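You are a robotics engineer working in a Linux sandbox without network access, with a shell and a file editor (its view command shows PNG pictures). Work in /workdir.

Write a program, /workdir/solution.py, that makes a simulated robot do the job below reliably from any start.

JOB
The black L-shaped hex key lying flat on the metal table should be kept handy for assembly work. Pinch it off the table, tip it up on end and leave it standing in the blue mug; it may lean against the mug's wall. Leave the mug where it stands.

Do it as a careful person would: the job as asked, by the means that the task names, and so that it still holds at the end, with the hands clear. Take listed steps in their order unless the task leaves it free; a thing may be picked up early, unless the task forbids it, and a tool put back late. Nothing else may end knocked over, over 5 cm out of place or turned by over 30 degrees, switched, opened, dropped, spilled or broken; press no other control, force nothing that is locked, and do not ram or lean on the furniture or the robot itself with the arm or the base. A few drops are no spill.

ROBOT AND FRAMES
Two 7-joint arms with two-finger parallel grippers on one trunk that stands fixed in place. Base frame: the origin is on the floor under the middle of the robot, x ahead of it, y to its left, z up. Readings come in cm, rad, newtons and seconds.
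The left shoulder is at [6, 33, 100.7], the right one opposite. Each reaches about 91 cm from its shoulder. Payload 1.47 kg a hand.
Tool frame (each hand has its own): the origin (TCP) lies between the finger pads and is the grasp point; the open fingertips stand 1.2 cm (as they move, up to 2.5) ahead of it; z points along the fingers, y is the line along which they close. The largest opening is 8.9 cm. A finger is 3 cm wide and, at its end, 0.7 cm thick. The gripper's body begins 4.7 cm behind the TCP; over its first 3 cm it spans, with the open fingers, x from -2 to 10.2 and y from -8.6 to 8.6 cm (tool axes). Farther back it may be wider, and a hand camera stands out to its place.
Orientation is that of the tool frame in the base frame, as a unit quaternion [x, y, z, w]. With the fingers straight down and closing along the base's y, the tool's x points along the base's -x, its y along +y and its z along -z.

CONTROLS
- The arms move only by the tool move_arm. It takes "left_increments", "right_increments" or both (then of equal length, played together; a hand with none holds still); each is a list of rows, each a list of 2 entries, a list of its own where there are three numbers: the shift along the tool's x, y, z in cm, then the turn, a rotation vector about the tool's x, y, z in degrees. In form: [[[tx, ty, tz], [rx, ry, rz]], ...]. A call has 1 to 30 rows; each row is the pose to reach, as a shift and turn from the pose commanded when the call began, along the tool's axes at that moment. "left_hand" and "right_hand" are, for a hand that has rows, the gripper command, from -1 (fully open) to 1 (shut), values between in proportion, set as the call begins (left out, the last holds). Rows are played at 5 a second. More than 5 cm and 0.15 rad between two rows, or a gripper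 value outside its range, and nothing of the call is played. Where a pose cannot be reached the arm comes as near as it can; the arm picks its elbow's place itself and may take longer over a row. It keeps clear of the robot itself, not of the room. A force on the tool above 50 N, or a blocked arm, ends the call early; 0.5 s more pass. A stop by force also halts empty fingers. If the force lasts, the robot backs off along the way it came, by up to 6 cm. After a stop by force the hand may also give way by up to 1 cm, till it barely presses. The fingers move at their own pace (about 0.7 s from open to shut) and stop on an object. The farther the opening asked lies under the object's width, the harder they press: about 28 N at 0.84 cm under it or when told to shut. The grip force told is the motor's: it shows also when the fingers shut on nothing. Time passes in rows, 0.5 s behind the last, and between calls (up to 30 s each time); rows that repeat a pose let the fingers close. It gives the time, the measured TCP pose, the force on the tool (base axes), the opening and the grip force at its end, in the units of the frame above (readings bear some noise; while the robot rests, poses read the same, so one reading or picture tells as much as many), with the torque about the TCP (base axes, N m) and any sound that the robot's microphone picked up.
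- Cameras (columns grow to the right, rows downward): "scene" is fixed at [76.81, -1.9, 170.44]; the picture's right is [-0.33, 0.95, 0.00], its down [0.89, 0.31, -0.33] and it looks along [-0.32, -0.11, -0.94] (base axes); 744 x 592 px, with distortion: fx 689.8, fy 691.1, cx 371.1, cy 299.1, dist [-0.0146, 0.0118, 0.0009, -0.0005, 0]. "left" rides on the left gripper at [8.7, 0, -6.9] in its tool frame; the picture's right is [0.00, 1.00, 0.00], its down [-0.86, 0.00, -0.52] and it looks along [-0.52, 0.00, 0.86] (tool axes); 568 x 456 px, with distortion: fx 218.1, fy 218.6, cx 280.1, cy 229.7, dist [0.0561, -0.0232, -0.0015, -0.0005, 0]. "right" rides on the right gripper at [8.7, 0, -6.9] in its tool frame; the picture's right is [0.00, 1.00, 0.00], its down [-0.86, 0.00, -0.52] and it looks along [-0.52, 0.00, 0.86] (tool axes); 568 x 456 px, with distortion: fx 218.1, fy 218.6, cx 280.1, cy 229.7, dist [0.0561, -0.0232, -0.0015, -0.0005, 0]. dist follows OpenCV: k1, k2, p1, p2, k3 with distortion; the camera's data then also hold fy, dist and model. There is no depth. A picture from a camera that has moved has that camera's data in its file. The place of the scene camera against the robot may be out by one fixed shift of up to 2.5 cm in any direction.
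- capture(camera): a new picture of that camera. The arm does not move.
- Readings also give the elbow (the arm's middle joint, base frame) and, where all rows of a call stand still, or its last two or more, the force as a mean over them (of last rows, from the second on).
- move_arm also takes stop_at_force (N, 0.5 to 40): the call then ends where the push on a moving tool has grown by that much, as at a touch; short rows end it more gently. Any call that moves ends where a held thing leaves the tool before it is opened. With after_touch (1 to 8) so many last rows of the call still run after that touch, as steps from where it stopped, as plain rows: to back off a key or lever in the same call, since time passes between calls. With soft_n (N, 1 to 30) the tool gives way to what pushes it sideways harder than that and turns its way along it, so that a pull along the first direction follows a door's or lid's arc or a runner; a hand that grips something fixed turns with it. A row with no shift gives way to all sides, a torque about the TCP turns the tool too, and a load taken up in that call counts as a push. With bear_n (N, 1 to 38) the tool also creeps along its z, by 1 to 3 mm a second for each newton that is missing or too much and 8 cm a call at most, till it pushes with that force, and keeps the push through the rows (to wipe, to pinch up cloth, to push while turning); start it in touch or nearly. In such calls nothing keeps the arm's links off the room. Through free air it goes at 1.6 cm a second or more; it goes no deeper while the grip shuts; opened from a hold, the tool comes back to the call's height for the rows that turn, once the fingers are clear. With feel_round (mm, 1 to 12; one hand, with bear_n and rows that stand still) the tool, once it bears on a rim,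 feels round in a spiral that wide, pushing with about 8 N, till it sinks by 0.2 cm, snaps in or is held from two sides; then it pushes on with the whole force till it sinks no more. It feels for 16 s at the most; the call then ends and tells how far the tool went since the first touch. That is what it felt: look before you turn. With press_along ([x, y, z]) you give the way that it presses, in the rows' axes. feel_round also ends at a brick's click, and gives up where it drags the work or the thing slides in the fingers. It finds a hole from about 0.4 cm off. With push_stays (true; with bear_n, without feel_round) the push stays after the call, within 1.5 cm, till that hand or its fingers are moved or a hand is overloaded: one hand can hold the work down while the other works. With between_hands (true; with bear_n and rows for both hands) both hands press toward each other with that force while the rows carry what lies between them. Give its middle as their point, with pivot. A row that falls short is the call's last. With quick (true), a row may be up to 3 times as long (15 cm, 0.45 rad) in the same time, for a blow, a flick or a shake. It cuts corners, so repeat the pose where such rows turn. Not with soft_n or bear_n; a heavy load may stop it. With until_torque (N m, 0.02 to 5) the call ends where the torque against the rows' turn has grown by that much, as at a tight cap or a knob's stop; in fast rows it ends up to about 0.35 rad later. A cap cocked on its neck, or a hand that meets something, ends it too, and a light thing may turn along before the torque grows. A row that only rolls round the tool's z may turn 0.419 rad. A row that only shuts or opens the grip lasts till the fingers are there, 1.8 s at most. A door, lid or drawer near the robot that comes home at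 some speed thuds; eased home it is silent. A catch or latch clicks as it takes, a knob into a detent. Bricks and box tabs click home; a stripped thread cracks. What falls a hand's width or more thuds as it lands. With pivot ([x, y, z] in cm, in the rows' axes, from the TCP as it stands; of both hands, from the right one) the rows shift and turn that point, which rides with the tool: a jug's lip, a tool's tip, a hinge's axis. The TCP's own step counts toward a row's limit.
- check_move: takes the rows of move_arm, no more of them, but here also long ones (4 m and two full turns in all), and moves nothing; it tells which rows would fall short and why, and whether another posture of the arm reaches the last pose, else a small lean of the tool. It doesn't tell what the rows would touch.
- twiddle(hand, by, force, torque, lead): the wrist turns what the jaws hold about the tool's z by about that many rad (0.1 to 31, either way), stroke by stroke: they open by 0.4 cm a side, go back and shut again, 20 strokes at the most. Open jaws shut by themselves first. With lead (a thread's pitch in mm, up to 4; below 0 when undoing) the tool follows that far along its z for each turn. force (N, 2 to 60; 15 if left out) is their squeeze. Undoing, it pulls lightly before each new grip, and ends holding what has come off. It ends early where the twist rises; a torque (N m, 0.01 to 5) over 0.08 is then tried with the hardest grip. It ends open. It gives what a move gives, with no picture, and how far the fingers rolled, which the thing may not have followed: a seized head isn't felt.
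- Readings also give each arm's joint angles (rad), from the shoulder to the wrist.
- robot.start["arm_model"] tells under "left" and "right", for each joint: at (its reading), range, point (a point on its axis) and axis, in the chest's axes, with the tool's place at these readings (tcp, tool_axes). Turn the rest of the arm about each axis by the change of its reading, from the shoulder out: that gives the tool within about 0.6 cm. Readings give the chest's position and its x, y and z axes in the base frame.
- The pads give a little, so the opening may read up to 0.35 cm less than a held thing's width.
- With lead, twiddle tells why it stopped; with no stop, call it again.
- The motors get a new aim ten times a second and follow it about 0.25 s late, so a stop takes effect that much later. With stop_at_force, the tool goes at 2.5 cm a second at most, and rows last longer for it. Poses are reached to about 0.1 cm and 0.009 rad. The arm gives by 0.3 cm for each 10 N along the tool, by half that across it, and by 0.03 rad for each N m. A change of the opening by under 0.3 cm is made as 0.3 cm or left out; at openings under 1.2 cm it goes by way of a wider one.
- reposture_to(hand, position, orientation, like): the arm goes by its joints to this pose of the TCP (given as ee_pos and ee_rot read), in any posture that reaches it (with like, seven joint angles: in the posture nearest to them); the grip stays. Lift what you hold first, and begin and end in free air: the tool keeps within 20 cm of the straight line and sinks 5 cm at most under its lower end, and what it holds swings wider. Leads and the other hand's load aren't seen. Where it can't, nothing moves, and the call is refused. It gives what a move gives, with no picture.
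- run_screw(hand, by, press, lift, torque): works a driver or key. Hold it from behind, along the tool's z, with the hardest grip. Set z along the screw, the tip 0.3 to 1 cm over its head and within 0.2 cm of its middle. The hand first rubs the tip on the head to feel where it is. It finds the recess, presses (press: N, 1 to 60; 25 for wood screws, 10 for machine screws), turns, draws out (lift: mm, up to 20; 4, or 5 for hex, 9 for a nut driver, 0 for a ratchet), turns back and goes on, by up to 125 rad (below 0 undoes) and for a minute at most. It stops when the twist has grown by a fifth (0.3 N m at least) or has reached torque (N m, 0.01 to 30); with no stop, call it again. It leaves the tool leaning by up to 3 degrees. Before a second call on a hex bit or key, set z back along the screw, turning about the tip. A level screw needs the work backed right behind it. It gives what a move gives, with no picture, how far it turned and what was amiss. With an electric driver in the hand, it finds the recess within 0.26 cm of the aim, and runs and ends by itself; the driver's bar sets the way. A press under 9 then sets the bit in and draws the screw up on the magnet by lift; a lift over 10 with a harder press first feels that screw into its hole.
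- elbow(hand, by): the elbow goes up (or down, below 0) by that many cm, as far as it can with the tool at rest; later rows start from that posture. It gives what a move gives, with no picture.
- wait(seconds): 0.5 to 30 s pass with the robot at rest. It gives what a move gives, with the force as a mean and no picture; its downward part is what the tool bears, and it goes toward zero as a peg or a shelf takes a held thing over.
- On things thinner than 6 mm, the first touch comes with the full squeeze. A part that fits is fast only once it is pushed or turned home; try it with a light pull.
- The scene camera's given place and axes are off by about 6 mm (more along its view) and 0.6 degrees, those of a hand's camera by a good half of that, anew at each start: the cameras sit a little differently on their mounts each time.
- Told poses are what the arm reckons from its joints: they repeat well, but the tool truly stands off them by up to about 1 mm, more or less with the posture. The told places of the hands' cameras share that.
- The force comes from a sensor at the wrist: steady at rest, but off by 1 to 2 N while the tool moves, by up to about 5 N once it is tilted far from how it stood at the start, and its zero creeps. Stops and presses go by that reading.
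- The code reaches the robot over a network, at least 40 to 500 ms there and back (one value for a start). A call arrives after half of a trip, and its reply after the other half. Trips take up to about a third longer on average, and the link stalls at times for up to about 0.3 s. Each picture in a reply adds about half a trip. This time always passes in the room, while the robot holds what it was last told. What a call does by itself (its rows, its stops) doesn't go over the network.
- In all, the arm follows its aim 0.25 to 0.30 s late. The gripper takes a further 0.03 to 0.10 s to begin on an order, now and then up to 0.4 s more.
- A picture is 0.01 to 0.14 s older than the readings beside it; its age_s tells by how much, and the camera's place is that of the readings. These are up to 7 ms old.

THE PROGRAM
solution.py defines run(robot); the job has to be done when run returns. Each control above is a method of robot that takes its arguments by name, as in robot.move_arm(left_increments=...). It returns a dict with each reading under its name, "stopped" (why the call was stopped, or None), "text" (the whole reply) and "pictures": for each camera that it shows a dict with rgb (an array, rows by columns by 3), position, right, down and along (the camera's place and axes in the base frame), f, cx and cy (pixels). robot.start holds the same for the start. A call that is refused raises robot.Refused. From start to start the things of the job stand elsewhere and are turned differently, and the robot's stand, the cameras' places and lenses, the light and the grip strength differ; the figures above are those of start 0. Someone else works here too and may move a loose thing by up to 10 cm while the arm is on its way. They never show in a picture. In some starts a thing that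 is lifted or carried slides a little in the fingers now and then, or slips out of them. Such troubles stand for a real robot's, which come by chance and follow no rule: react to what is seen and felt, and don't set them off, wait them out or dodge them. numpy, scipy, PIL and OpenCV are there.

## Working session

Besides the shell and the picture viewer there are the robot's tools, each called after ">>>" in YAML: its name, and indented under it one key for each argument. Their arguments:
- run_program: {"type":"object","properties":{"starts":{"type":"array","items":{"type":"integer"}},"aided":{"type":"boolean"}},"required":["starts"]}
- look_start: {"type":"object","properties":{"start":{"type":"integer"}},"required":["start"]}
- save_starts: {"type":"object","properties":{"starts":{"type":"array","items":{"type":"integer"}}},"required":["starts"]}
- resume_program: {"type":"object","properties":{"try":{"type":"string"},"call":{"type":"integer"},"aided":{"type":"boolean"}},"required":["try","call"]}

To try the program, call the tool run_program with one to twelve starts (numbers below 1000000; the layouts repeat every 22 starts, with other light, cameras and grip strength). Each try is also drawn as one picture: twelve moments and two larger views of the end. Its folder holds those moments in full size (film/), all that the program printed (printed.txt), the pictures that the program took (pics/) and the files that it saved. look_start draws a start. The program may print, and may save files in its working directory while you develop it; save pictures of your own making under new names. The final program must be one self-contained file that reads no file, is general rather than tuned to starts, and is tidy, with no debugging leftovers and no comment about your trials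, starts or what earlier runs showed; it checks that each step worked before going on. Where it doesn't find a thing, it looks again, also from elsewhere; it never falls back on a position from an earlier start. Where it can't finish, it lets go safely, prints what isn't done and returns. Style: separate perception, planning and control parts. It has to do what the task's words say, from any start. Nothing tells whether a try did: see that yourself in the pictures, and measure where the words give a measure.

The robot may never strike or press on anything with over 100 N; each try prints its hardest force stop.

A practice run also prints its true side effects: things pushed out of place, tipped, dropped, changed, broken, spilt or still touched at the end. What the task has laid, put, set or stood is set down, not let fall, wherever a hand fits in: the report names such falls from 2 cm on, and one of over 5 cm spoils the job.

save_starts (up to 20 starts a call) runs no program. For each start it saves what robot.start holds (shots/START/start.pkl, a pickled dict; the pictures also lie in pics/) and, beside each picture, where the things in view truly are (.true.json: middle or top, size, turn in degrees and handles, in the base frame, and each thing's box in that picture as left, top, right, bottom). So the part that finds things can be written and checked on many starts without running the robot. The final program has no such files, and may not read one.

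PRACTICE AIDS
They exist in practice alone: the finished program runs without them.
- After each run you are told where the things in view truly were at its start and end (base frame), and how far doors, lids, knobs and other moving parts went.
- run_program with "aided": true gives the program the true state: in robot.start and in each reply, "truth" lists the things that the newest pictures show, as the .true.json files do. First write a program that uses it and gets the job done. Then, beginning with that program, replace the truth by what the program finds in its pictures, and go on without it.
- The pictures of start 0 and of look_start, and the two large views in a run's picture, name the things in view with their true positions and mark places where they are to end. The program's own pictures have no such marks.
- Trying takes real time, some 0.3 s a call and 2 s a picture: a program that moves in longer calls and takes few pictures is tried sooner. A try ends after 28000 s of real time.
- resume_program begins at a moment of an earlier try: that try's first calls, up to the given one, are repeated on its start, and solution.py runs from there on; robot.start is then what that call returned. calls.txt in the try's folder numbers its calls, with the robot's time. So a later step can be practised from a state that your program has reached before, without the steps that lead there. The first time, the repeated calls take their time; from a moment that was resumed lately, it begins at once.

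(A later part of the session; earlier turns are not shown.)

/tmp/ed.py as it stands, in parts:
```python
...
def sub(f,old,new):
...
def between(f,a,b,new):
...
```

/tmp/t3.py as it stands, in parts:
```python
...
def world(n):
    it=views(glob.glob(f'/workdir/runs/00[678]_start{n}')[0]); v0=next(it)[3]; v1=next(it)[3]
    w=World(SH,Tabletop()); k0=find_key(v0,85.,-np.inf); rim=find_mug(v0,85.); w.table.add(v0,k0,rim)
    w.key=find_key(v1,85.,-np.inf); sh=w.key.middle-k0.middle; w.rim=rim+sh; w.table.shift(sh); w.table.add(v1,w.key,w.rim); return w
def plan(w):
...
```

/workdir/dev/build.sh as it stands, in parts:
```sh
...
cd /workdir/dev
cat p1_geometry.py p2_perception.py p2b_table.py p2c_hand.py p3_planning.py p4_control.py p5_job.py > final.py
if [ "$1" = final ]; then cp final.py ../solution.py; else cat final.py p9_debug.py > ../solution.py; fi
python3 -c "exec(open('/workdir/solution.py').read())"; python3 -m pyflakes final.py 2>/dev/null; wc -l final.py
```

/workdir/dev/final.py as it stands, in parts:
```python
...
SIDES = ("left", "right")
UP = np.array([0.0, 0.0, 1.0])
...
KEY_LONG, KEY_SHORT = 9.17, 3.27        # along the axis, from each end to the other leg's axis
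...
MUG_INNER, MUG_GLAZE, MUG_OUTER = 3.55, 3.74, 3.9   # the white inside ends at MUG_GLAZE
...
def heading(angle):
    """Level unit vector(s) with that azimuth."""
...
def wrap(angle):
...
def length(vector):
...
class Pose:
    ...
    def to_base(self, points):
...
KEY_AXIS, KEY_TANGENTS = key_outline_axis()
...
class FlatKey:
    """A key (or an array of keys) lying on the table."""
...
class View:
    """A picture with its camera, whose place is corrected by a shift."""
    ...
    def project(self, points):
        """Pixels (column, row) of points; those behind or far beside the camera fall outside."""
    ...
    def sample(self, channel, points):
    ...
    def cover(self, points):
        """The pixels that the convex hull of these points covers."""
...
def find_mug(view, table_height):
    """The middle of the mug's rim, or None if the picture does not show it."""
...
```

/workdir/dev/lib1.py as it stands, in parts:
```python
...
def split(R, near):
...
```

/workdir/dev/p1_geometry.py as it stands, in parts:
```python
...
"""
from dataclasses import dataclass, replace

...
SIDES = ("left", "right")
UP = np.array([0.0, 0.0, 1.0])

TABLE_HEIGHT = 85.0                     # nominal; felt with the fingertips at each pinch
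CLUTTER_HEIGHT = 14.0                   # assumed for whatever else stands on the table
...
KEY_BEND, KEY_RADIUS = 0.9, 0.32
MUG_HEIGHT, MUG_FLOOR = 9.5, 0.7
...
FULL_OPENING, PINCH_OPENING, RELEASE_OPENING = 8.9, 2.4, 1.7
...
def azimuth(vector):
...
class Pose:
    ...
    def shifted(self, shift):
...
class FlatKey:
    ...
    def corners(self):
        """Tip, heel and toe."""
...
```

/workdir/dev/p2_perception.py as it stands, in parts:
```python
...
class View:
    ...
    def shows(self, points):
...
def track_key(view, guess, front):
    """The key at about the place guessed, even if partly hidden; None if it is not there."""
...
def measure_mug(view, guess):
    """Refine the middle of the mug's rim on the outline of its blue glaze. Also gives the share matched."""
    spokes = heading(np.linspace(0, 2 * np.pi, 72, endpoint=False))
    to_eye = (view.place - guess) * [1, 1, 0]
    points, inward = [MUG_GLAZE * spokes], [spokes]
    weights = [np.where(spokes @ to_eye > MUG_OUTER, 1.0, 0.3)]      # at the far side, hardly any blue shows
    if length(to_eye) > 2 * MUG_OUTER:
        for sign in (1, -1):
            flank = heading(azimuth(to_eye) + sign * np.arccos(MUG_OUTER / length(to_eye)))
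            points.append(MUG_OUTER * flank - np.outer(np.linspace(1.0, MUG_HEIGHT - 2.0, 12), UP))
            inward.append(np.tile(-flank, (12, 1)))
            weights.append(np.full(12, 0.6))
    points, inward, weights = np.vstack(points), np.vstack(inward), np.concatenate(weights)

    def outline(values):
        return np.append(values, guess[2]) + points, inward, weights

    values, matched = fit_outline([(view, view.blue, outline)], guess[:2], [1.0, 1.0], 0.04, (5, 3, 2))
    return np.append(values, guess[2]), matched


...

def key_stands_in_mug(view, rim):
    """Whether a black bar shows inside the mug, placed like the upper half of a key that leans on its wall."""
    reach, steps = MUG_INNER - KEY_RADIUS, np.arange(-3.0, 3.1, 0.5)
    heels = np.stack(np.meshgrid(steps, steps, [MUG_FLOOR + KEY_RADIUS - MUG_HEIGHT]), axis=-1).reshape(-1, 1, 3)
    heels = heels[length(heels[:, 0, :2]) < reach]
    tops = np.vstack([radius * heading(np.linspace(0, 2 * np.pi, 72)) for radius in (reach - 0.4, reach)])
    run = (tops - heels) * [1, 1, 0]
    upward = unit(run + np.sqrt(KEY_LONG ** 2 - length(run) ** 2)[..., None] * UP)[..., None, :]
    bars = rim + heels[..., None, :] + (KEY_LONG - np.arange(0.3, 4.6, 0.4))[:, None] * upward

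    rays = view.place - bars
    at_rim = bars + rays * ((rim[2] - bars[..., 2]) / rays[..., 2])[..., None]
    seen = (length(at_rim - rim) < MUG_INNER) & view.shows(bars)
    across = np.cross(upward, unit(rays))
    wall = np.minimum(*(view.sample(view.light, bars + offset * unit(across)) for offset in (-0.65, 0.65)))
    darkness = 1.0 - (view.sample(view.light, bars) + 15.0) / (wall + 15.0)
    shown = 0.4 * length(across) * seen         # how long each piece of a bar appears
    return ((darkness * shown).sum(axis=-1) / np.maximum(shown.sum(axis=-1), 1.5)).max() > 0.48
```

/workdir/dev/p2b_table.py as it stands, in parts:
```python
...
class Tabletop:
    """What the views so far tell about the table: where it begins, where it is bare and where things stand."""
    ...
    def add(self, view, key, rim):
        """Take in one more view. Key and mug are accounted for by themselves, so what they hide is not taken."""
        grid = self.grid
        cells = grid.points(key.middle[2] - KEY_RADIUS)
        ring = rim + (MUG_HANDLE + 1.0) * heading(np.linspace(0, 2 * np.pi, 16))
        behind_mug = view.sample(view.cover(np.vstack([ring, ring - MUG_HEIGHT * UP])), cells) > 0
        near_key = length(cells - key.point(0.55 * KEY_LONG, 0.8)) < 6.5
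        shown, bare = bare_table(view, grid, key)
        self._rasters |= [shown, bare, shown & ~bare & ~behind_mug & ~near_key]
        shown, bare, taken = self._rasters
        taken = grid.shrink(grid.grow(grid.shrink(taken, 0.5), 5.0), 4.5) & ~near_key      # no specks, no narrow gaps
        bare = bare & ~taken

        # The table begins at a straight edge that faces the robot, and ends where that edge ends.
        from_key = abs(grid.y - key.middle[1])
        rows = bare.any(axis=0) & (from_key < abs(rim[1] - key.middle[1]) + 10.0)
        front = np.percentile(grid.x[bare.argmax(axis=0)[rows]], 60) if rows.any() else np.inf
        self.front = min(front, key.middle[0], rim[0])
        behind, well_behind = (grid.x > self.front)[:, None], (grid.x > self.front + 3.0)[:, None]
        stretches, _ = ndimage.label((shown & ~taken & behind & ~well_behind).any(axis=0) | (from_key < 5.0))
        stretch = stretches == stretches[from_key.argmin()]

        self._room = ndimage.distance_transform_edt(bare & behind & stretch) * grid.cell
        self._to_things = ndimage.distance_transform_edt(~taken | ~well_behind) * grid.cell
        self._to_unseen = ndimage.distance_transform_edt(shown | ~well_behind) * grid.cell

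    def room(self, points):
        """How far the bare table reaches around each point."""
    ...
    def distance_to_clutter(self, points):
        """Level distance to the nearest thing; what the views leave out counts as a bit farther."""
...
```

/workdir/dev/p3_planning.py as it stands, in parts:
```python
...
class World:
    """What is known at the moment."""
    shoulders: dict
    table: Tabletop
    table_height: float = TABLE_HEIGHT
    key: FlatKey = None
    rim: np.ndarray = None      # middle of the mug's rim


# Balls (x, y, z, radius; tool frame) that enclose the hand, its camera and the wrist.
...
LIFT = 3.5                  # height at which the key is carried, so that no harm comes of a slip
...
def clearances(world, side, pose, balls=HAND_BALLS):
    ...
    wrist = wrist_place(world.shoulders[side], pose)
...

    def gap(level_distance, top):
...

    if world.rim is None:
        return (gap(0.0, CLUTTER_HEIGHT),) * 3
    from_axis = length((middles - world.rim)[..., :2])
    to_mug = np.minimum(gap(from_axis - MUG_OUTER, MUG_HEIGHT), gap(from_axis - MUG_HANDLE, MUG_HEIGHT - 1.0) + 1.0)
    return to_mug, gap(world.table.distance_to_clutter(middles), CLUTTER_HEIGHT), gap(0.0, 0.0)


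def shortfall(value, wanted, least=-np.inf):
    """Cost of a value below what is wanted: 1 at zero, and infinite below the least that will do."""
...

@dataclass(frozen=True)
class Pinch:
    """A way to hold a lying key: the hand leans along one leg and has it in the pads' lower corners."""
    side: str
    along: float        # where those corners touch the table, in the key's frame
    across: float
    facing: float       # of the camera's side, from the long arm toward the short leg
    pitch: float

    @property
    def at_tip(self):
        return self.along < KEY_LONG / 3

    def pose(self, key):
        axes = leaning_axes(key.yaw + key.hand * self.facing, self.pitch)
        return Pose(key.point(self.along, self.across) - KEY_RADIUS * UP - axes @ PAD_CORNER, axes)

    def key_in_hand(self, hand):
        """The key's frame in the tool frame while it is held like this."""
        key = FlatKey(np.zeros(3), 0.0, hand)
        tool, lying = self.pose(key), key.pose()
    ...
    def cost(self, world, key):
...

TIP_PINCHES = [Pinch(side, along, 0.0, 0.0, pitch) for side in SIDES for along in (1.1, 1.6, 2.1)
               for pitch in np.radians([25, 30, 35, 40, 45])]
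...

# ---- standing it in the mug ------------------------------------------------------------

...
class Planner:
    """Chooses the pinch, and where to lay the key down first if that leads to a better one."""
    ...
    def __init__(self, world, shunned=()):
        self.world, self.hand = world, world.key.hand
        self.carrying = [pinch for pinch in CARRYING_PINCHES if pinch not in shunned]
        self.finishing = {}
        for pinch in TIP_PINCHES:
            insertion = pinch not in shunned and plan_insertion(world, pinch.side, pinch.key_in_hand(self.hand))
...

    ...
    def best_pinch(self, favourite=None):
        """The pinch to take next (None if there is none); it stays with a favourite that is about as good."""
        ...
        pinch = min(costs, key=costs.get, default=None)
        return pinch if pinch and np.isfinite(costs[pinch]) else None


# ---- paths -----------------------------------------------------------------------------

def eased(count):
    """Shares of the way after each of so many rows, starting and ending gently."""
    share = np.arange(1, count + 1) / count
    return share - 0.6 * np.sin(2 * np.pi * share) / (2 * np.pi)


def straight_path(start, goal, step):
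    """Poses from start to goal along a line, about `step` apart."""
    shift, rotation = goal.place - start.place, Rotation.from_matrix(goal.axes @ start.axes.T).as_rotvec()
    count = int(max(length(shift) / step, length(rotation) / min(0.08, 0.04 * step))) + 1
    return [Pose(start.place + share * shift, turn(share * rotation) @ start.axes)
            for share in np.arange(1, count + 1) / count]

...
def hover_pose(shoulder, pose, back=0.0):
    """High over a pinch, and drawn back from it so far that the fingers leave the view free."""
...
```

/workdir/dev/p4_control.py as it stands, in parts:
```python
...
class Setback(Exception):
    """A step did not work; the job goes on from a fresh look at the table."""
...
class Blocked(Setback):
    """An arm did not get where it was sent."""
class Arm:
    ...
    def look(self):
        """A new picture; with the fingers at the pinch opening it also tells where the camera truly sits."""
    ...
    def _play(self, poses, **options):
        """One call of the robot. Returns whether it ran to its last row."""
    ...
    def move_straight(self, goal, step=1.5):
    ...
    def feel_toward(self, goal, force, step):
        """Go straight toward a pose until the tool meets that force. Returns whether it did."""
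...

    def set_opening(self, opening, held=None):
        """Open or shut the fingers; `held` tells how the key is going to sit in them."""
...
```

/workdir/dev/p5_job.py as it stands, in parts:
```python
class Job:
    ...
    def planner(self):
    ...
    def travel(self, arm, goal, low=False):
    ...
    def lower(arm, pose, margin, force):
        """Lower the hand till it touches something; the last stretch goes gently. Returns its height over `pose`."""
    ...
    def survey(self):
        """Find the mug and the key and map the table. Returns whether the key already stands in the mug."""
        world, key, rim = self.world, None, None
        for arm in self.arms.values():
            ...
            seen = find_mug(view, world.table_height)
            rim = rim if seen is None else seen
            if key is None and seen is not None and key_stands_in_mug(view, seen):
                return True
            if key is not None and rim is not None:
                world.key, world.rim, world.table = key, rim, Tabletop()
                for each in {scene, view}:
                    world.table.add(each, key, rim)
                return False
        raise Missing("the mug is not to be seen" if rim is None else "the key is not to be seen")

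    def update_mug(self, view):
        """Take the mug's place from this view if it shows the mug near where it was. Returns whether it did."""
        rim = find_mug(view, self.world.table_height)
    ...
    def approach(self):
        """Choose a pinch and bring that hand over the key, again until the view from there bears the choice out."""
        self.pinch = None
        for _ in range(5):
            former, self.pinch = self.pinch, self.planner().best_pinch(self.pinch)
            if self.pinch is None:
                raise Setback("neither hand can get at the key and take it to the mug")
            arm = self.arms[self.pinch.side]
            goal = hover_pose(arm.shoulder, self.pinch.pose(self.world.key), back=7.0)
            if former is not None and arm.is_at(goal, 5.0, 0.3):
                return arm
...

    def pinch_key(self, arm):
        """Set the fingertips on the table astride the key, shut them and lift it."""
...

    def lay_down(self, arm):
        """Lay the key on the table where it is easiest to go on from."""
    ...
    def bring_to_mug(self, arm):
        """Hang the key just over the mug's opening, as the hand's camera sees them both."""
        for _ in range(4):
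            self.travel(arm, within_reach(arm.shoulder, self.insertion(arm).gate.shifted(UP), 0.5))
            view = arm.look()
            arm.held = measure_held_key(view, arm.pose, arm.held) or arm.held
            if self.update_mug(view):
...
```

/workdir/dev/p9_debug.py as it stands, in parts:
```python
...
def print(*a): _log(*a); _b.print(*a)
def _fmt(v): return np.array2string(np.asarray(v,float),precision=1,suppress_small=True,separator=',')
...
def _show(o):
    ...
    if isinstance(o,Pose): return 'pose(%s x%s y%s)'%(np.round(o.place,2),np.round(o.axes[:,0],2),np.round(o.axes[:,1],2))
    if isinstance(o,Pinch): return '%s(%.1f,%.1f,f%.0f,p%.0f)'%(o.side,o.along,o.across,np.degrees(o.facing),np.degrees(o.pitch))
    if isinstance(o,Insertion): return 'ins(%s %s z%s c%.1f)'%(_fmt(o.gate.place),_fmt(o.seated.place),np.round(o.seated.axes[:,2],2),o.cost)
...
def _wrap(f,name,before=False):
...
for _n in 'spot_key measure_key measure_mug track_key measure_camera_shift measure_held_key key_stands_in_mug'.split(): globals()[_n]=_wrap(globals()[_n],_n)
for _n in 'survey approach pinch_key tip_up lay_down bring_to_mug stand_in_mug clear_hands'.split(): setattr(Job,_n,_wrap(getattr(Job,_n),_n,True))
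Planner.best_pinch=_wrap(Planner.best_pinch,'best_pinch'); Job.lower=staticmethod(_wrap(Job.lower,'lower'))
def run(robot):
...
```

```bash
cd /workdir; cat > /tmp/t15.py <<'EOF'
import sys
src=open('/tmp/t3.py').read().split("if __name__")[0]; exec(src)
mode=sys.argv[1]
if 'p' in mode:
    CARRYING_PINCHES=([Pinch(side, along, 0.0, facing, pitch) for side in SIDES for along, facing in ((5.3, 0.0), (6.3, np.pi),(2.0,np.pi),(3.5,0.0),(4,np.pi))
     for pitch in np.radians([5,15, 25, 35, 45,55])]
    + [Pinch(side, KEY_LONG, 2.1, facing, pitch) for side in SIDES for facing in (np.pi / 2, -np.pi / 2)
       for pitch in np.radians([10,20,30, 40, 50,60])])
def job(n):
    global MUG_HANDLE
    MUG_HANDLE=7.8
    w=world(n)
    if 'h' in mode: MUG_HANDLE=3.9
    rng=np.random.default_rng(n); P=Planner(w); res=[]
    while len(res)<120:
        k=FlatKey(np.append((w.rim+rng.uniform(4,18)*heading(rng.uniform(0,7)))[:2],85.32),rng.uniform(-np.pi,np.pi),w.key.hand)
        ax=k.pose().to_base(KEY_AXIS); d=length((ax-w.rim)[:,:2]).min()
        if d<4.3 or ax[:,0].mean()<w.table.front+1 or w.table.distance_to_clutter(ax).min()<0.5: continue
        w.key=k; res.append((d,P.best_pinch() is None))
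    R=np.array(res); return '%d mug%s front%.0f none: '%(n,w.rim[:2],w.table.front)+' '.join('%.2f'%R[(R[:,0]>=a)&(R[:,0]<b),1].mean() for a,b in ((4,6),(6,8),(8,11),(11,20)))
print(mode); print('\n'.join(Pool(2).map(job,[0,1,4,8,11,13,15,20])))
EOF
for m in x h p hp; do python3 /tmp/t15.py $m; done
```

```text
x
0 mug[ 62. -28.] front56 none: 0.63 0.39 0.18 0.11
1 mug[87.  2.] front61 none: 0.86 0.59 0.46 0.54
4 mug[ 73. -21.] front65 none: 0.74 0.82 0.42 0.25
8 mug[77. 11.] front61 none: 0.61 0.45 0.32 0.19
11 mug[ 84. -26.] front66 none: 0.68 0.45 0.19 0.12
13 mug[ 64. -52.] front61 none: 0.45 0.52 0.40 0.08
15 mug[75. -9.] front66 none: 0.84 0.64 0.53 0.53
20 mug[ 74. -31.] front61 none: 0.62 0.59 0.30 0.10
h
0 mug[ 62. -28.] front56 none: 0.30 0.13 0.00 0.00
1 mug[87.  2.] front61 none: 0.66 0.35 0.39 0.54
4 mug[ 73. -21.] front65 none: 0.48 0.57 0.33 0.14
8 mug[77. 11.] front61 none: 0.35 0.33 0.24 0.19
11 mug[ 84. -26.] front66 none: 0.46 0.05 0.07 0.09
13 mug[ 64. -52.] front61 none: 0.32 0.10 0.10 0.03
15 mug[75. -9.] front66 none: 0.60 0.40 0.42 0.37
20 mug[ 74. -31.] front61 none: 0.41 0.31 0.18 0.07
p
0 mug[ 62. -28.] front56 none: 0.44 0.22 0.06 0.00
1 mug[87.  2.] front61 none: 0.83 0.47 0.39 0.50
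4 mug[ 73. -21.] front65 none: 0.70 0.71 0.39 0.22
8 mug[77. 11.] front61 none: 0.57 0.39 0.32 0.15
11 mug[ 84. -26.] front66 none: 0.64 0.41 0.11 0.12
13 mug[ 64. -52.] front61 none: 0.36 0.19 0.10 0.03
15 mug[75. -9.] front66 none: 0.80 0.60 0.47 0.43
20 mug[ 74. -31.] front61 none: 0.59 0.55 0.21 0.10
hp
0 mug[ 62. -28.] front56 none: 0.07 0.00 0.00 0.00
1 mug[87.  2.] front61 none: 0.59 0.24 0.32 0.50
4 mug[ 73. -21.] front65 none: 0.43 0.50 0.30 0.14
8 mug[77. 11.] front61 none: 0.30 0.33 0.24 0.15
11 mug[ 84. -26.] front66 none: 0.46 0.05 0.07 0.09
13 mug[ 64. -52.] front61 none: 0.05 0.00 0.00 0.00
15 mug[75. -9.] front66 none: 0.48 0.40 0.42 0.37
20 mug[ 74. -31.] front61 none: 0.41 0.31 0.12 0.07
```

```bash
cd /workdir; ls shots | tr '\n' ' '; ls shots/3 shots/3/pics; python3 - <<'EOF'
import json,glob
for f in sorted(glob.glob('/workdir/shots/*/pics/*scene.true.json'))[:4]:
    t=json.load(open(f)); t=t if isinstance(t,list) else t.get('things',t)
    for x in t:
        if x['name']=='mug': print(f,x)
EOF
cat /tmp/t6.py | head -30
```

```text
0 1 10 11 12 13 14 15 16 17 18 19 2 20 21 22 23 24 25 26 27 28 29 3 30 31 32 33 34 35 36 37 38 39 4 5 6 7 8 9 shots/3:
pics
start.pkl

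shots/3/pics:
000_left.json
000_left.png
000_left.true.json
000_right.json
000_right.png
000_right.true.json
000_scene.json
000_scene.png
000_scene.true.json
/workdir/shots/0/pics/000_scene.true.json {'name': 'mug', 'top': [61.6, -28.6, 85.7], 'size': [5.1, 5.1], 'yaw': 76.0}
/workdir/shots/0/pics/000_scene.true.json {'name': 'mug', 'centre': [62.0, -26.9, 89.7], 'size': [11.6, 7.8, 9.5], 'yaw': 76.0, 'tilt': 0, 'foot_top_z': [85.0, 94.5], 'handles': [[63.3, -21.7, 90.5]], 'box': [147, 295, 243, 378]}
/workdir/shots/1/pics/000_scene.true.json {'name': 'mug', 'top': [87.0, 2.5, 85.7], 'size': [5.1, 5.1], 'yaw': -84.0}
/workdir/shots/10/pics/000_scene.true.json {'name': 'mug', 'top': [73.1, -19.7, 85.7], 'size': [5.1, 5.1], 'yaw': 70.0}
/workdir/shots/10/pics/000_scene.true.json {'name': 'mug', 'centre': [73.7, -18.0, 89.7], 'size': [11.6, 7.8, 9.5], 'yaw': 70.0, 'tilt': 0, 'foot_top_z': [85.0, 94.5], 'handles': [[75.6, -13.0, 90.5]], 'box': [95, 382, 163, 438]}
/workdir/shots/11/pics/000_scene.true.json {'name': 'mug', 'top': [84.4, -25.7, 85.7], 'size': [5.1, 5.1], 'yaw': 97.0}
import sys,time
exec(open('/tmp/ev.py').read())
from multiprocessing import Pool
def tkey(t):
    k=[x for x in t or [] if 'hex' in x['name']]
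    return k[0] if k else None
def job(d):
    o=[]
    fr=-np.inf
    for n,i,g,v,P in views(d):
        if i==0:
            T=Tabletop(); k0=find_key(v,85.,fr); rim=find_mug(v,85.); T.add(v,k0,rim); sh=np.zeros(3)
        if i==1:
            k1=find_key(v,85.,fr); sh=k1.middle-k0.middle; T.shift(sh); T.add(v,k1,rim+sh); fr=T.front
        if i>1 and P is None: v=View(g['pic'],sh)
        k=tkey(g['truth']); w=g['last'].get(g['cam']+'_grip_width',9)
        if P is not None and P.place[2]<95: continue
        flat=k is not None and k['foot_top_z'][1]<86
        gs,sc=spot_key(v,85.,fr); key,m=measure_key(v,gs,fr) if gs is not None and sc>0.3 else (None,0)
        err=None if key is None or k is None else float(length((key.point(4.6,1.4)-k['centre'])[:2]))
        o.append((n,i,g['cam'],flat,round(float(sc),2),round(float(m),2),err and round(err,1)))
    return o
if __name__=='__main__':
    R=sum(Pool(2).map(job,sorted(glob.glob(sys.argv[1]))),[])
    pickle.dump(R,open('/tmp/R.pkl','wb'))
    good=[r for r in R if r[3] and r[6] is not None and r[6]<4.5]
    print(len(R),len(good))
    print('weak true',[r[:3]+r[4:] for r in good if r[4]<0.6 or r[5]<0.87])
    print('false',[r for r in R if r not in good and r[5]>0.6 and r[4]>0.4])
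    print('missed',[r[:3]+r[4:] for r in R if r[3] and r not in good])
```

```bash
cd /workdir; cat > /tmp/t16.py <<'EOF'
exec(open('/tmp/ev.py').read())
from multiprocessing import Pool
def find_handle(view, rim):
    angles = np.linspace(-np.pi, np.pi, 72, endpoint=False)
    bow = np.array([rim + radius * heading(angles) - depth * UP for radius, depth in ((6.4, 2.6), (7.1, 4.0), (6.4, 5.6))])
    hidden = view.cover(rim + (MUG_OUTER + 0.3) * heading(angles)) + (1 - view.shown)
    blue = ndimage.maximum_filter(np.maximum(view.blue, hidden), 5)
    val=view.sample(blue, bow).min(axis=0)
    return angles, val, bow
def job(n):
    s=pickle.load(open(f'/workdir/shots/{n}/start.pkl','rb')); v=View(s['pictures']['scene']); rim=find_mug(v,85.)
    t=json.load(open(f'/workdir/shots/{n}/pics/000_scene.true.json')); t=t if isinstance(t,list) else t.get('things',t)
    m=[x for x in t if x['name']=='mug']
    if rim is None or not m: return f'{n} no mug',None
    a,val,bow=find_handle(v,rim); yaw=m[0]['yaw']; d=np.degrees(wrap(a-np.radians(yaw)))
    c=v.project(rim-4*UP).astype(int); im=np.pad(np.ascontiguousarray(v.rgb[...,::-1].astype(np.uint8)),((100,100),(100,100),(0,0)))
    for p,k in zip(v.project(bow[1]),val): cv2.circle(im,tuple((p+100.5).astype(int)),1,(0,0,255) if k>0.2 else (0,255,0),-1)
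    return f'{n} at true {val[abs(d).argmin()]:.2f}; possible rel. true: {np.sort(d[val>0.2]).round().astype(int).tolist()}', im[c[1]+10:c[1]+190,c[0]+10:c[0]+190]
R=Pool(2).map(job,range(40)); print('\n'.join(r[0] for r in R))
I=[r[1] for r in R if r[1] is not None]
while len(I)%9: I.append(0*I[0])
cv2.imwrite('/tmp/a.png',np.vstack([np.hstack(I[i:i+9]) for i in range(0,len(I),9)]))
EOF
python3 /tmp/t16.py
```

```text
0 at true 0.53; possible rel. true: [-6, -1, 4, 9]
1 at true 0.56; possible rel. true: [-6, -1, 4, 9]
2 at true 0.52; possible rel. true: [-3, 2, 7]
3 at true 0.60; possible rel. true: [-4, 1, 6]
4 at true 0.52; possible rel. true: [-10, -5, 0, 5]
5 at true 0.57; possible rel. true: [-8, -3, 2, 7]
6 at true 0.55; possible rel. true: [-9, -4, 1, 6]
7 at true 0.53; possible rel. true: [-8, -3, 2, 7]
8 at true 0.49; possible rel. true: [-12, -7, -2, 3, 8]
9 at true 0.52; possible rel. true: [-5, 0, 5]
10 at true 0.52; possible rel. true: [-5, 0, 5]
11 at true 0.59; possible rel. true: [-12, -7, -2, 3, 8]
12 at true 0.53; possible rel. true: [-5, 0, 5, 10]
13 at true 0.62; possible rel. true: [-78, -73, -68, -63, -58, -53, -48, -43, -38, -33, -28, -23, -18, -13, -8, -3, 2, 7, 12, 122, 127, 132, 137, 142]
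14 at true 0.61; possible rel. true: [-13, -8, -3, 2, 7]
15 at true 0.52; possible rel. true: [-2, 3, 8]
16 at true 0.48; possible rel. true: [-4, 1, 6]
17 at true 0.56; possible rel. true: [-8, -3, 2, 7, 12]
18 at true 0.58; possible rel. true: [-6, -1, 4]
19 at true 0.48; possible rel. true: [-1, 4, 9]
20 at true 0.46; possible rel. true: [-4, 1, 6]
21 at true 0.38; possible rel. true: [-7, -2, 3, 8]
22 at true 0.57; possible rel. true: [-11, -6, -1, 4]
23 at true 0.56; possible rel. true: [-6, -1, 4, 9]
24 at true 0.58; possible rel. true: [-8, -3, 2, 7]
25 at true 0.55; possible rel. true: [-9, -4, 1, 6]
26 at true 0.49; possible rel. true: [-5, 0, 5, 10]
27 at true 0.55; possible rel. true: [-8, -3, 2, 7]
28 at true 0.55; possible rel. true: [-9, -4, 1, 6]
29 at true 0.51; possible rel. true: [-8, -3, 2, 7, 12]
30 at true 0.56; possible rel. true: [-7, -2, 3, 8]
31 at true 0.52; possible rel. true: [-5, 0, 5]
32 at true 0.60; possible rel. true: [-5, 0, 5]
33 at true 0.56; possible rel. true: [-12, -7, -2, 3, 8, 13]
34 at true 0.57; possible rel. true: [-5, 0, 5]
35 at true 0.61; possible rel. true: [-63, -58, -53, -48, -43, -38, -33, -13, -8, -3, 2, 7]
36 at true 0.50; possible rel. true: [-13, -8, -3, 2, 7, 12]
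37 at true 0.51; possible rel. true: [-7, -2, 3]
38 at true 0.52; possible rel. true: [-4, 1, 6]
39 at true 0.47; possible rel. true: [-8, -3, 2, 7]
```

View /tmp/a.png

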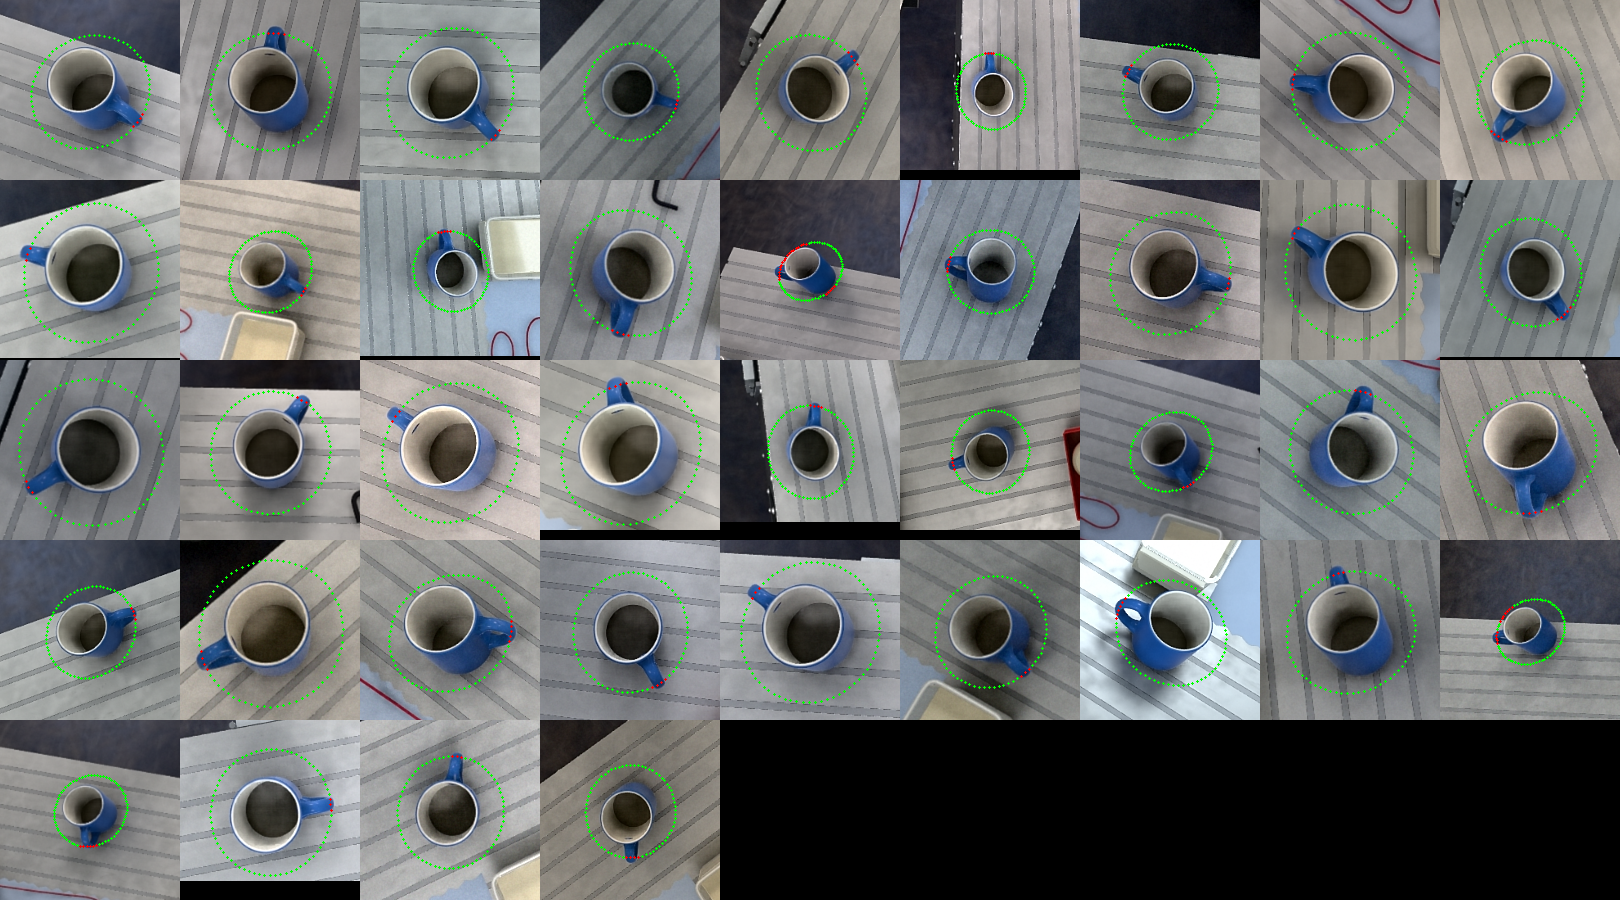

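```bash
cd /workdir; cat > /tmp/e4.py <<'EOF'
exec(open('/tmp/ed.py').read())
sub('p1_geometry.py','UP = np.array([0.0, 0.0, 1.0])\n','UP = np.array([0.0, 0.0, 1.0])\nALL_ROUND = np.radians(np.arange(-180.0, 180.0, 5.0))\n')
sub('p2_perception.py','''def key_stands_in_mug(''','''def find_handle(view, rim):
    """The azimuths in which the mug's handle may stand out: all that the picture does not rule out."""
    bows = np.array([rim + radius * heading(ALL_ROUND) - depth * UP
                     for radius, depth in ((6.4, 2.6), (7.1, 4.0), (6.4, 5.6))])
    hidden = view.cover(rim + (MUG_OUTER + 0.3) * heading(ALL_ROUND)) + (1.0 - view.shown)
    blue = view.sample(ndimage.maximum_filter(view.blue + hidden, 5), bows) > 0.2
    possible = (blue | ~view.shows(bows)).all(axis=0)
    return ALL_ROUND[possible] if possible.any() else ALL_ROUND


def key_stands_in_mug(''')
sub('p2_perception.py','spokes = heading(np.linspace(0, 2 * np.pi, 72, endpoint=False))','spokes = heading(ALL_ROUND)')
sub('p2_perception.py','radius * heading(np.linspace(0, 2 * np.pi, 72)) for','radius * heading(ALL_ROUND) for')
sub('p2b_table.py','heading(np.linspace(0, 2 * np.pi, 16))','heading(ALL_ROUND)')
sub('p3_planning.py','''    rim: np.ndarray = None      # middle of the mug's rim
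''','''    rim: np.ndarray = None      # middle of the mug's rim
    handle: np.ndarray = None   # azimuths in which its handle may stand out
''')
sub('p3_planning.py','''    from_axis = length((middles - world.rim)[..., :2])
    to_mug = np.minimum(gap(from_axis - MUG_OUTER, MUG_HEIGHT), gap(from_axis - MUG_HANDLE, MUG_HEIGHT - 1.0) + 1.0)
''','''    from_axis = length((middles - world.rim)[..., :2])
    aside = np.interp(azimuth(middles - world.rim), ALL_ROUND, abs(wrap(ALL_ROUND[:, None] - world.handle)).min(axis=1))
    beyond = from_axis * np.cos(aside) - np.clip(from_axis * np.cos(aside), 0.0, MUG_HANDLE)
    to_mug = np.minimum(gap(from_axis - MUG_OUTER, MUG_HEIGHT),
                        gap(np.hypot(beyond, from_axis * np.sin(aside)), MUG_HEIGHT - 1.0))
''')
between('p3_planning.py','TIP_PINCHES = ','# ---- standing it in the mug','''@dataclass(frozen=True)
class Drag(Pinch):
    """The hand leans likewise, but sets its shut fingertips on top of the key and draws it over the table."""
    shift: np.ndarray = field(default=None, compare=False)
    at_tip = False


TIP_PINCHES = [Pinch(side, along, 0.0, 0.0, pitch) for side in SIDES for along in (1.1, 1.6, 2.1)
               for pitch in np.radians([25, 30, 35, 40, 45])]
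CARRYING_PINCHES = (
    [Pinch(side, along, 0.0, facing, pitch) for side in SIDES for along, facing in ((5.3, 0.0), (6.3, np.pi))
     for pitch in np.radians([15, 25, 35, 45])]
    + [Pinch(side, KEY_LONG, 2.1, facing, pitch) for side in SIDES for facing in (np.pi / 2, -np.pi / 2)
       for pitch in np.radians([30, 40, 50])])
DRAGS = [Drag(side, along, across, (np.pi / 2 if across else 0.0) + facing, pitch) for side in SIDES
         for along, across in ((0.8, 0.0), (4.3, 0.0), (7.8, 0.0), (KEY_LONG, 2.4))
         for facing in np.radians([-60, -30, 0, 30, 60, 120, 150, 180, 210, 240]) for pitch in np.radians([25, 40, 55])]


''')
sub('p1_geometry.py','import dataclass, replace','import dataclass, field, replace')
sub('p3_planning.py','''        self.carrying = [pinch for pinch in CARRYING_PINCHES if pinch not in shunned]
''','''        self.carrying = [pinch for pinch in CARRYING_PINCHES if pinch not in shunned]
        self.drags = [drag for drag in DRAGS if drag not in shunned]
''')
sub('p3_planning.py','''        return pinch if pinch and np.isfinite(costs[pinch]) else None
''','''        return pinch if pinch and np.isfinite(costs[pinch]) else None

    def best_drag(self, favourite=None):
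        """How to draw the key to where a pinch fits it (None if there is no way), likewise."""
        world, key = self.world, self.world.key
        shifts = np.vstack([distance * heading(ALL_ROUND[::4]) for distance in (3.0, 6.0, 9.0)])
        way = np.linspace(0.0, 1.0, 7)[:, None, None] * shifts
        from_mug = length((key.pose().to_base(KEY_AXIS) + way[..., None, :] - world.rim)[..., :2]).min(axis=-1)
        on_the_way, there = replace(key, middle=key.middle + way), replace(key, middle=key.middle + shifts)
        onward = (np.min([pinch.cost(world, there) for pinch in CARRYING_PINCHES], axis=0) + 0.1 * length(shifts)
                  + 10 * shortfall(world.table.room(there.corners()).min(axis=0), 5.0))
        onward[(from_mug < np.minimum(from_mug[0] - 0.1, MUG_OUTER + 1.5)).any(axis=0)] = np.inf
        costs = np.array([onward + drag.cost(world, on_the_way).max(axis=0) - (1.5 if drag == favourite else 0.0)
                          for drag in self.drags])
        i, j = np.unravel_index(costs.argmin(), costs.shape)
        return replace(self.drags[i], shift=shifts[j]) if np.isfinite(costs[i, j]) else None
''')
sub('p4_control.py','''    def set_opening(''','''    def slide(self, shift, force):
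        """Go along a surface, bearing down on it with that force."""
        if not self._play(straight_path(self.pose, self.pose.shifted(shift), 0.5),
                          bear_n=force, press_along=(-UP @ self.pose.axes).tolist()):
            raise Blocked(f"the {self.side} arm did not get through")

    def set_opening(''')
sub('p5_job.py','''            rim = rim if seen is None else seen
''','''            if seen is not None:
                rim, handle = seen, find_handle(view, seen)
''')
sub('p5_job.py','world, key, rim = self.world, None, None','world, key, rim, handle = self.world, None, None, None')
sub('p5_job.py','world.key, world.rim, world.table = key, rim, Tabletop()','world.key, world.rim, world.handle, world.table = key, rim, handle, Tabletop()')
sub('p5_job.py','''            return False
        self.world.rim = rim
''','''            return False
        if length(rim - self.world.rim) > 2.5:
            self.world.handle = find_handle(view, rim)
        self.world.rim = rim
''')
sub('p5_job.py','''            former, self.pinch = self.pinch, self.planner().best_pinch(self.pinch)
''','''            planner, former = self.planner(), self.pinch
            self.pinch = planner.best_pinch(former) or planner.best_drag(former)
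''')
between('p5_job.py','    def pinch_key','    def lay_down','''    def line_up(self, arm):
        """Bring the fingertips just over the key, as the hand's camera sees it. Returns the pose for the pinch."""
        world, pinch = self.world, self.pinch
        self.travel(arm, hover_pose(arm.shoulder, pinch.pose(world.key)))
        if arm.feel_toward(pinch.pose(world.key).shifted(2.5 * UP), 4.0, 0.5):
            raise Setback("something is in the way of the hand")
        key = track_key(arm.look(), world.key, world.table.front)
        if key is None:
            raise Setback("the key is not under the fingers")
        world.key = key
        arm.move_straight(pinch.pose(key).shifted(2.0 * UP), 0.5)
        return pinch.pose(key)

    def drag_key(self, arm):
        """Draw the key over the table with the fingertips, to where it can be pinched."""
        pose = self.line_up(arm).shifted(2 * KEY_RADIUS * UP)
        arm.set_opening(0.0)
        if abs(self.lower(arm, pose, 0.7, 2.0)) > 0.45:
            raise Setback("the fingers did not meet the key where it was expected")
        arm.slide(self.pinch.shift, 4.0)
        arm.move_straight(arm.pose.shifted(2.0 * UP), 0.5)
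        arm.set_opening(PINCH_OPENING)
        arm.move_straight(hover_pose(arm.shoulder, pose.shifted(self.pinch.shift)))
        self.world.key = replace(self.world.key, middle=self.world.key.middle + self.pinch.shift)

    def pinch_key(self, arm):
        """Set the fingertips on the table astride the key, shut them and lift it."""
        height = self.lower(arm, self.line_up(arm), 0.7, 2.0)
        if abs(height) > 0.45:
            self.world.table_height += height
            raise Setback("the fingers did not meet the table where it was expected")
        arm.set_opening(0.0, held=self.pinch.key_in_hand(self.world.key.hand))
        arm.move_straight(arm.pose.shifted(LIFT * UP), 0.6)

''')
sub('p5_job.py','''        for _ in range(4):
            arm = self.approach()
            self.pinch_key(arm)
''','''        for _ in range(5):
            arm = self.approach()
            if isinstance(self.pinch, Drag):
                self.drag_key(arm)
                continue
            self.pinch_key(arm)
''')
sub('p9_debug.py',"'survey approach pinch_key","'survey approach drag_key pinch_key")
sub('p9_debug.py',"Planner.best_pinch=_wrap(Planner.best_pinch,'best_pinch');","Planner.best_pinch=_wrap(Planner.best_pinch,'best_pinch'); Planner.best_drag=_wrap(Planner.best_drag,'best_drag');")
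sub('p9_debug.py',"np.degrees(o.facing),np.degrees(o.pitch))","np.degrees(o.facing),np.degrees(o.pitch))+(_fmt(o.shift) if isinstance(o,Drag) else '')")
sub('/tmp/t3.py','w.rim=rim+sh;','w.rim=rim+sh; w.handle=find_handle(v0,rim);')
EOF
python3 /tmp/e4.py; dev/build.sh; cat > /tmp/t15.py <<'EOF'
import sys
src=open('/tmp/t3.py').read().split("if __name__")[0]; exec(src)
def job(n):
    w=world(n)
    rng=np.random.default_rng(n); P=Planner(w); res=[]
    while len(res)<150:
        k=FlatKey(np.append((w.rim+rng.uniform(4,18)*heading(rng.uniform(0,7)))[:2],85.32),rng.uniform(-np.pi,np.pi),w.key.hand)
        ax=k.pose().to_base(KEY_AXIS); d=length((ax-w.rim)[:,:2]).min()
        if d<4.3 or ax[:,0].mean()<w.table.front+1 or w.table.distance_to_clutter(ax).min()<0.5: continue
        w.key=k; a=P.best_pinch() is None; t=time.time(); b=a and P.best_drag() is None; res.append((d,a,b,time.time()-t,*k.middle[:2],k.yaw))
    R=np.array(res); return '%d mug%s front%.0f none: '%(n,w.rim[:2],w.table.front)+'  '.join('%.2f/%.2f'%tuple(R[(R[:,0]>=a)&(R[:,0]<b),1:3].mean(0)) for a,b in ((4,6),(6,8),(8,11),(11,20)))+' t%.2f'%R[:,3].max(),R,w.rim
O=Pool(2).map(job,[0,1,4,8,11,13,15,20]); print('\n'.join(o[0] for o in O))
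L=[]
for _,R,rim in O:
    im=np.full((460,460,3),255,np.uint8); f=lambda p:tuple(((p[:2]-rim[:2])[::-1]*10+230).astype(int))
    cv2.circle(im,f(rim),39,(255,0,0),2); cv2.putText(im,_[:22],(5,20),0,0.6,(0,0,0),1)
    for r in R:
        c=FlatKey(np.array([r[4],r[5],0]),r[6],1).corners(); col=(0,0,255) if r[2] else (0,160,255) if r[1] else (200,230,200)
        if r[1] or 1: cv2.polylines(im,[np.array([f(p) for p in c])],False,col,1)
    L.append(im)
cv2.imwrite('/tmp/a.png',np.vstack([np.hstack(L[:4]),np.hstack(L[4:])]))
EOF
time python3 /tmp/t15.py
```

```text
1403 final.py
0 mug[ 62. -28.] front56 none: 0.38/0.09  0.14/0.00  0.07/0.00  0.00/0.00 t0.37
1 mug[87.  2.] front61 none: 0.65/0.44  0.36/0.24  0.49/0.38  0.52/0.40 t0.53
4 mug[ 73. -21.] front65 none: 0.50/0.23  0.58/0.24  0.44/0.19  0.20/0.02 t0.47
8 mug[77. 11.] front61 none: 0.40/0.20  0.32/0.16  0.29/0.19  0.28/0.23 t0.47
11 mug[ 84. -26.] front66 none: 0.49/0.40  0.07/0.00  0.12/0.06  0.13/0.08 t0.66
13 mug[ 64. -52.] front61 none: 0.56/0.26  0.53/0.17  0.28/0.02  0.02/0.00 t0.52
15 mug[75. -9.] front66 none: 0.57/0.33  0.37/0.23  0.53/0.22  0.41/0.13 t0.47
20 mug[ 74. -31.] front61 none: 0.46/0.22  0.33/0.11  0.21/0.03  0.05/0.00 t0.51
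real	1m35.374s
user	2m56.326s
sys	0m1.686s
```

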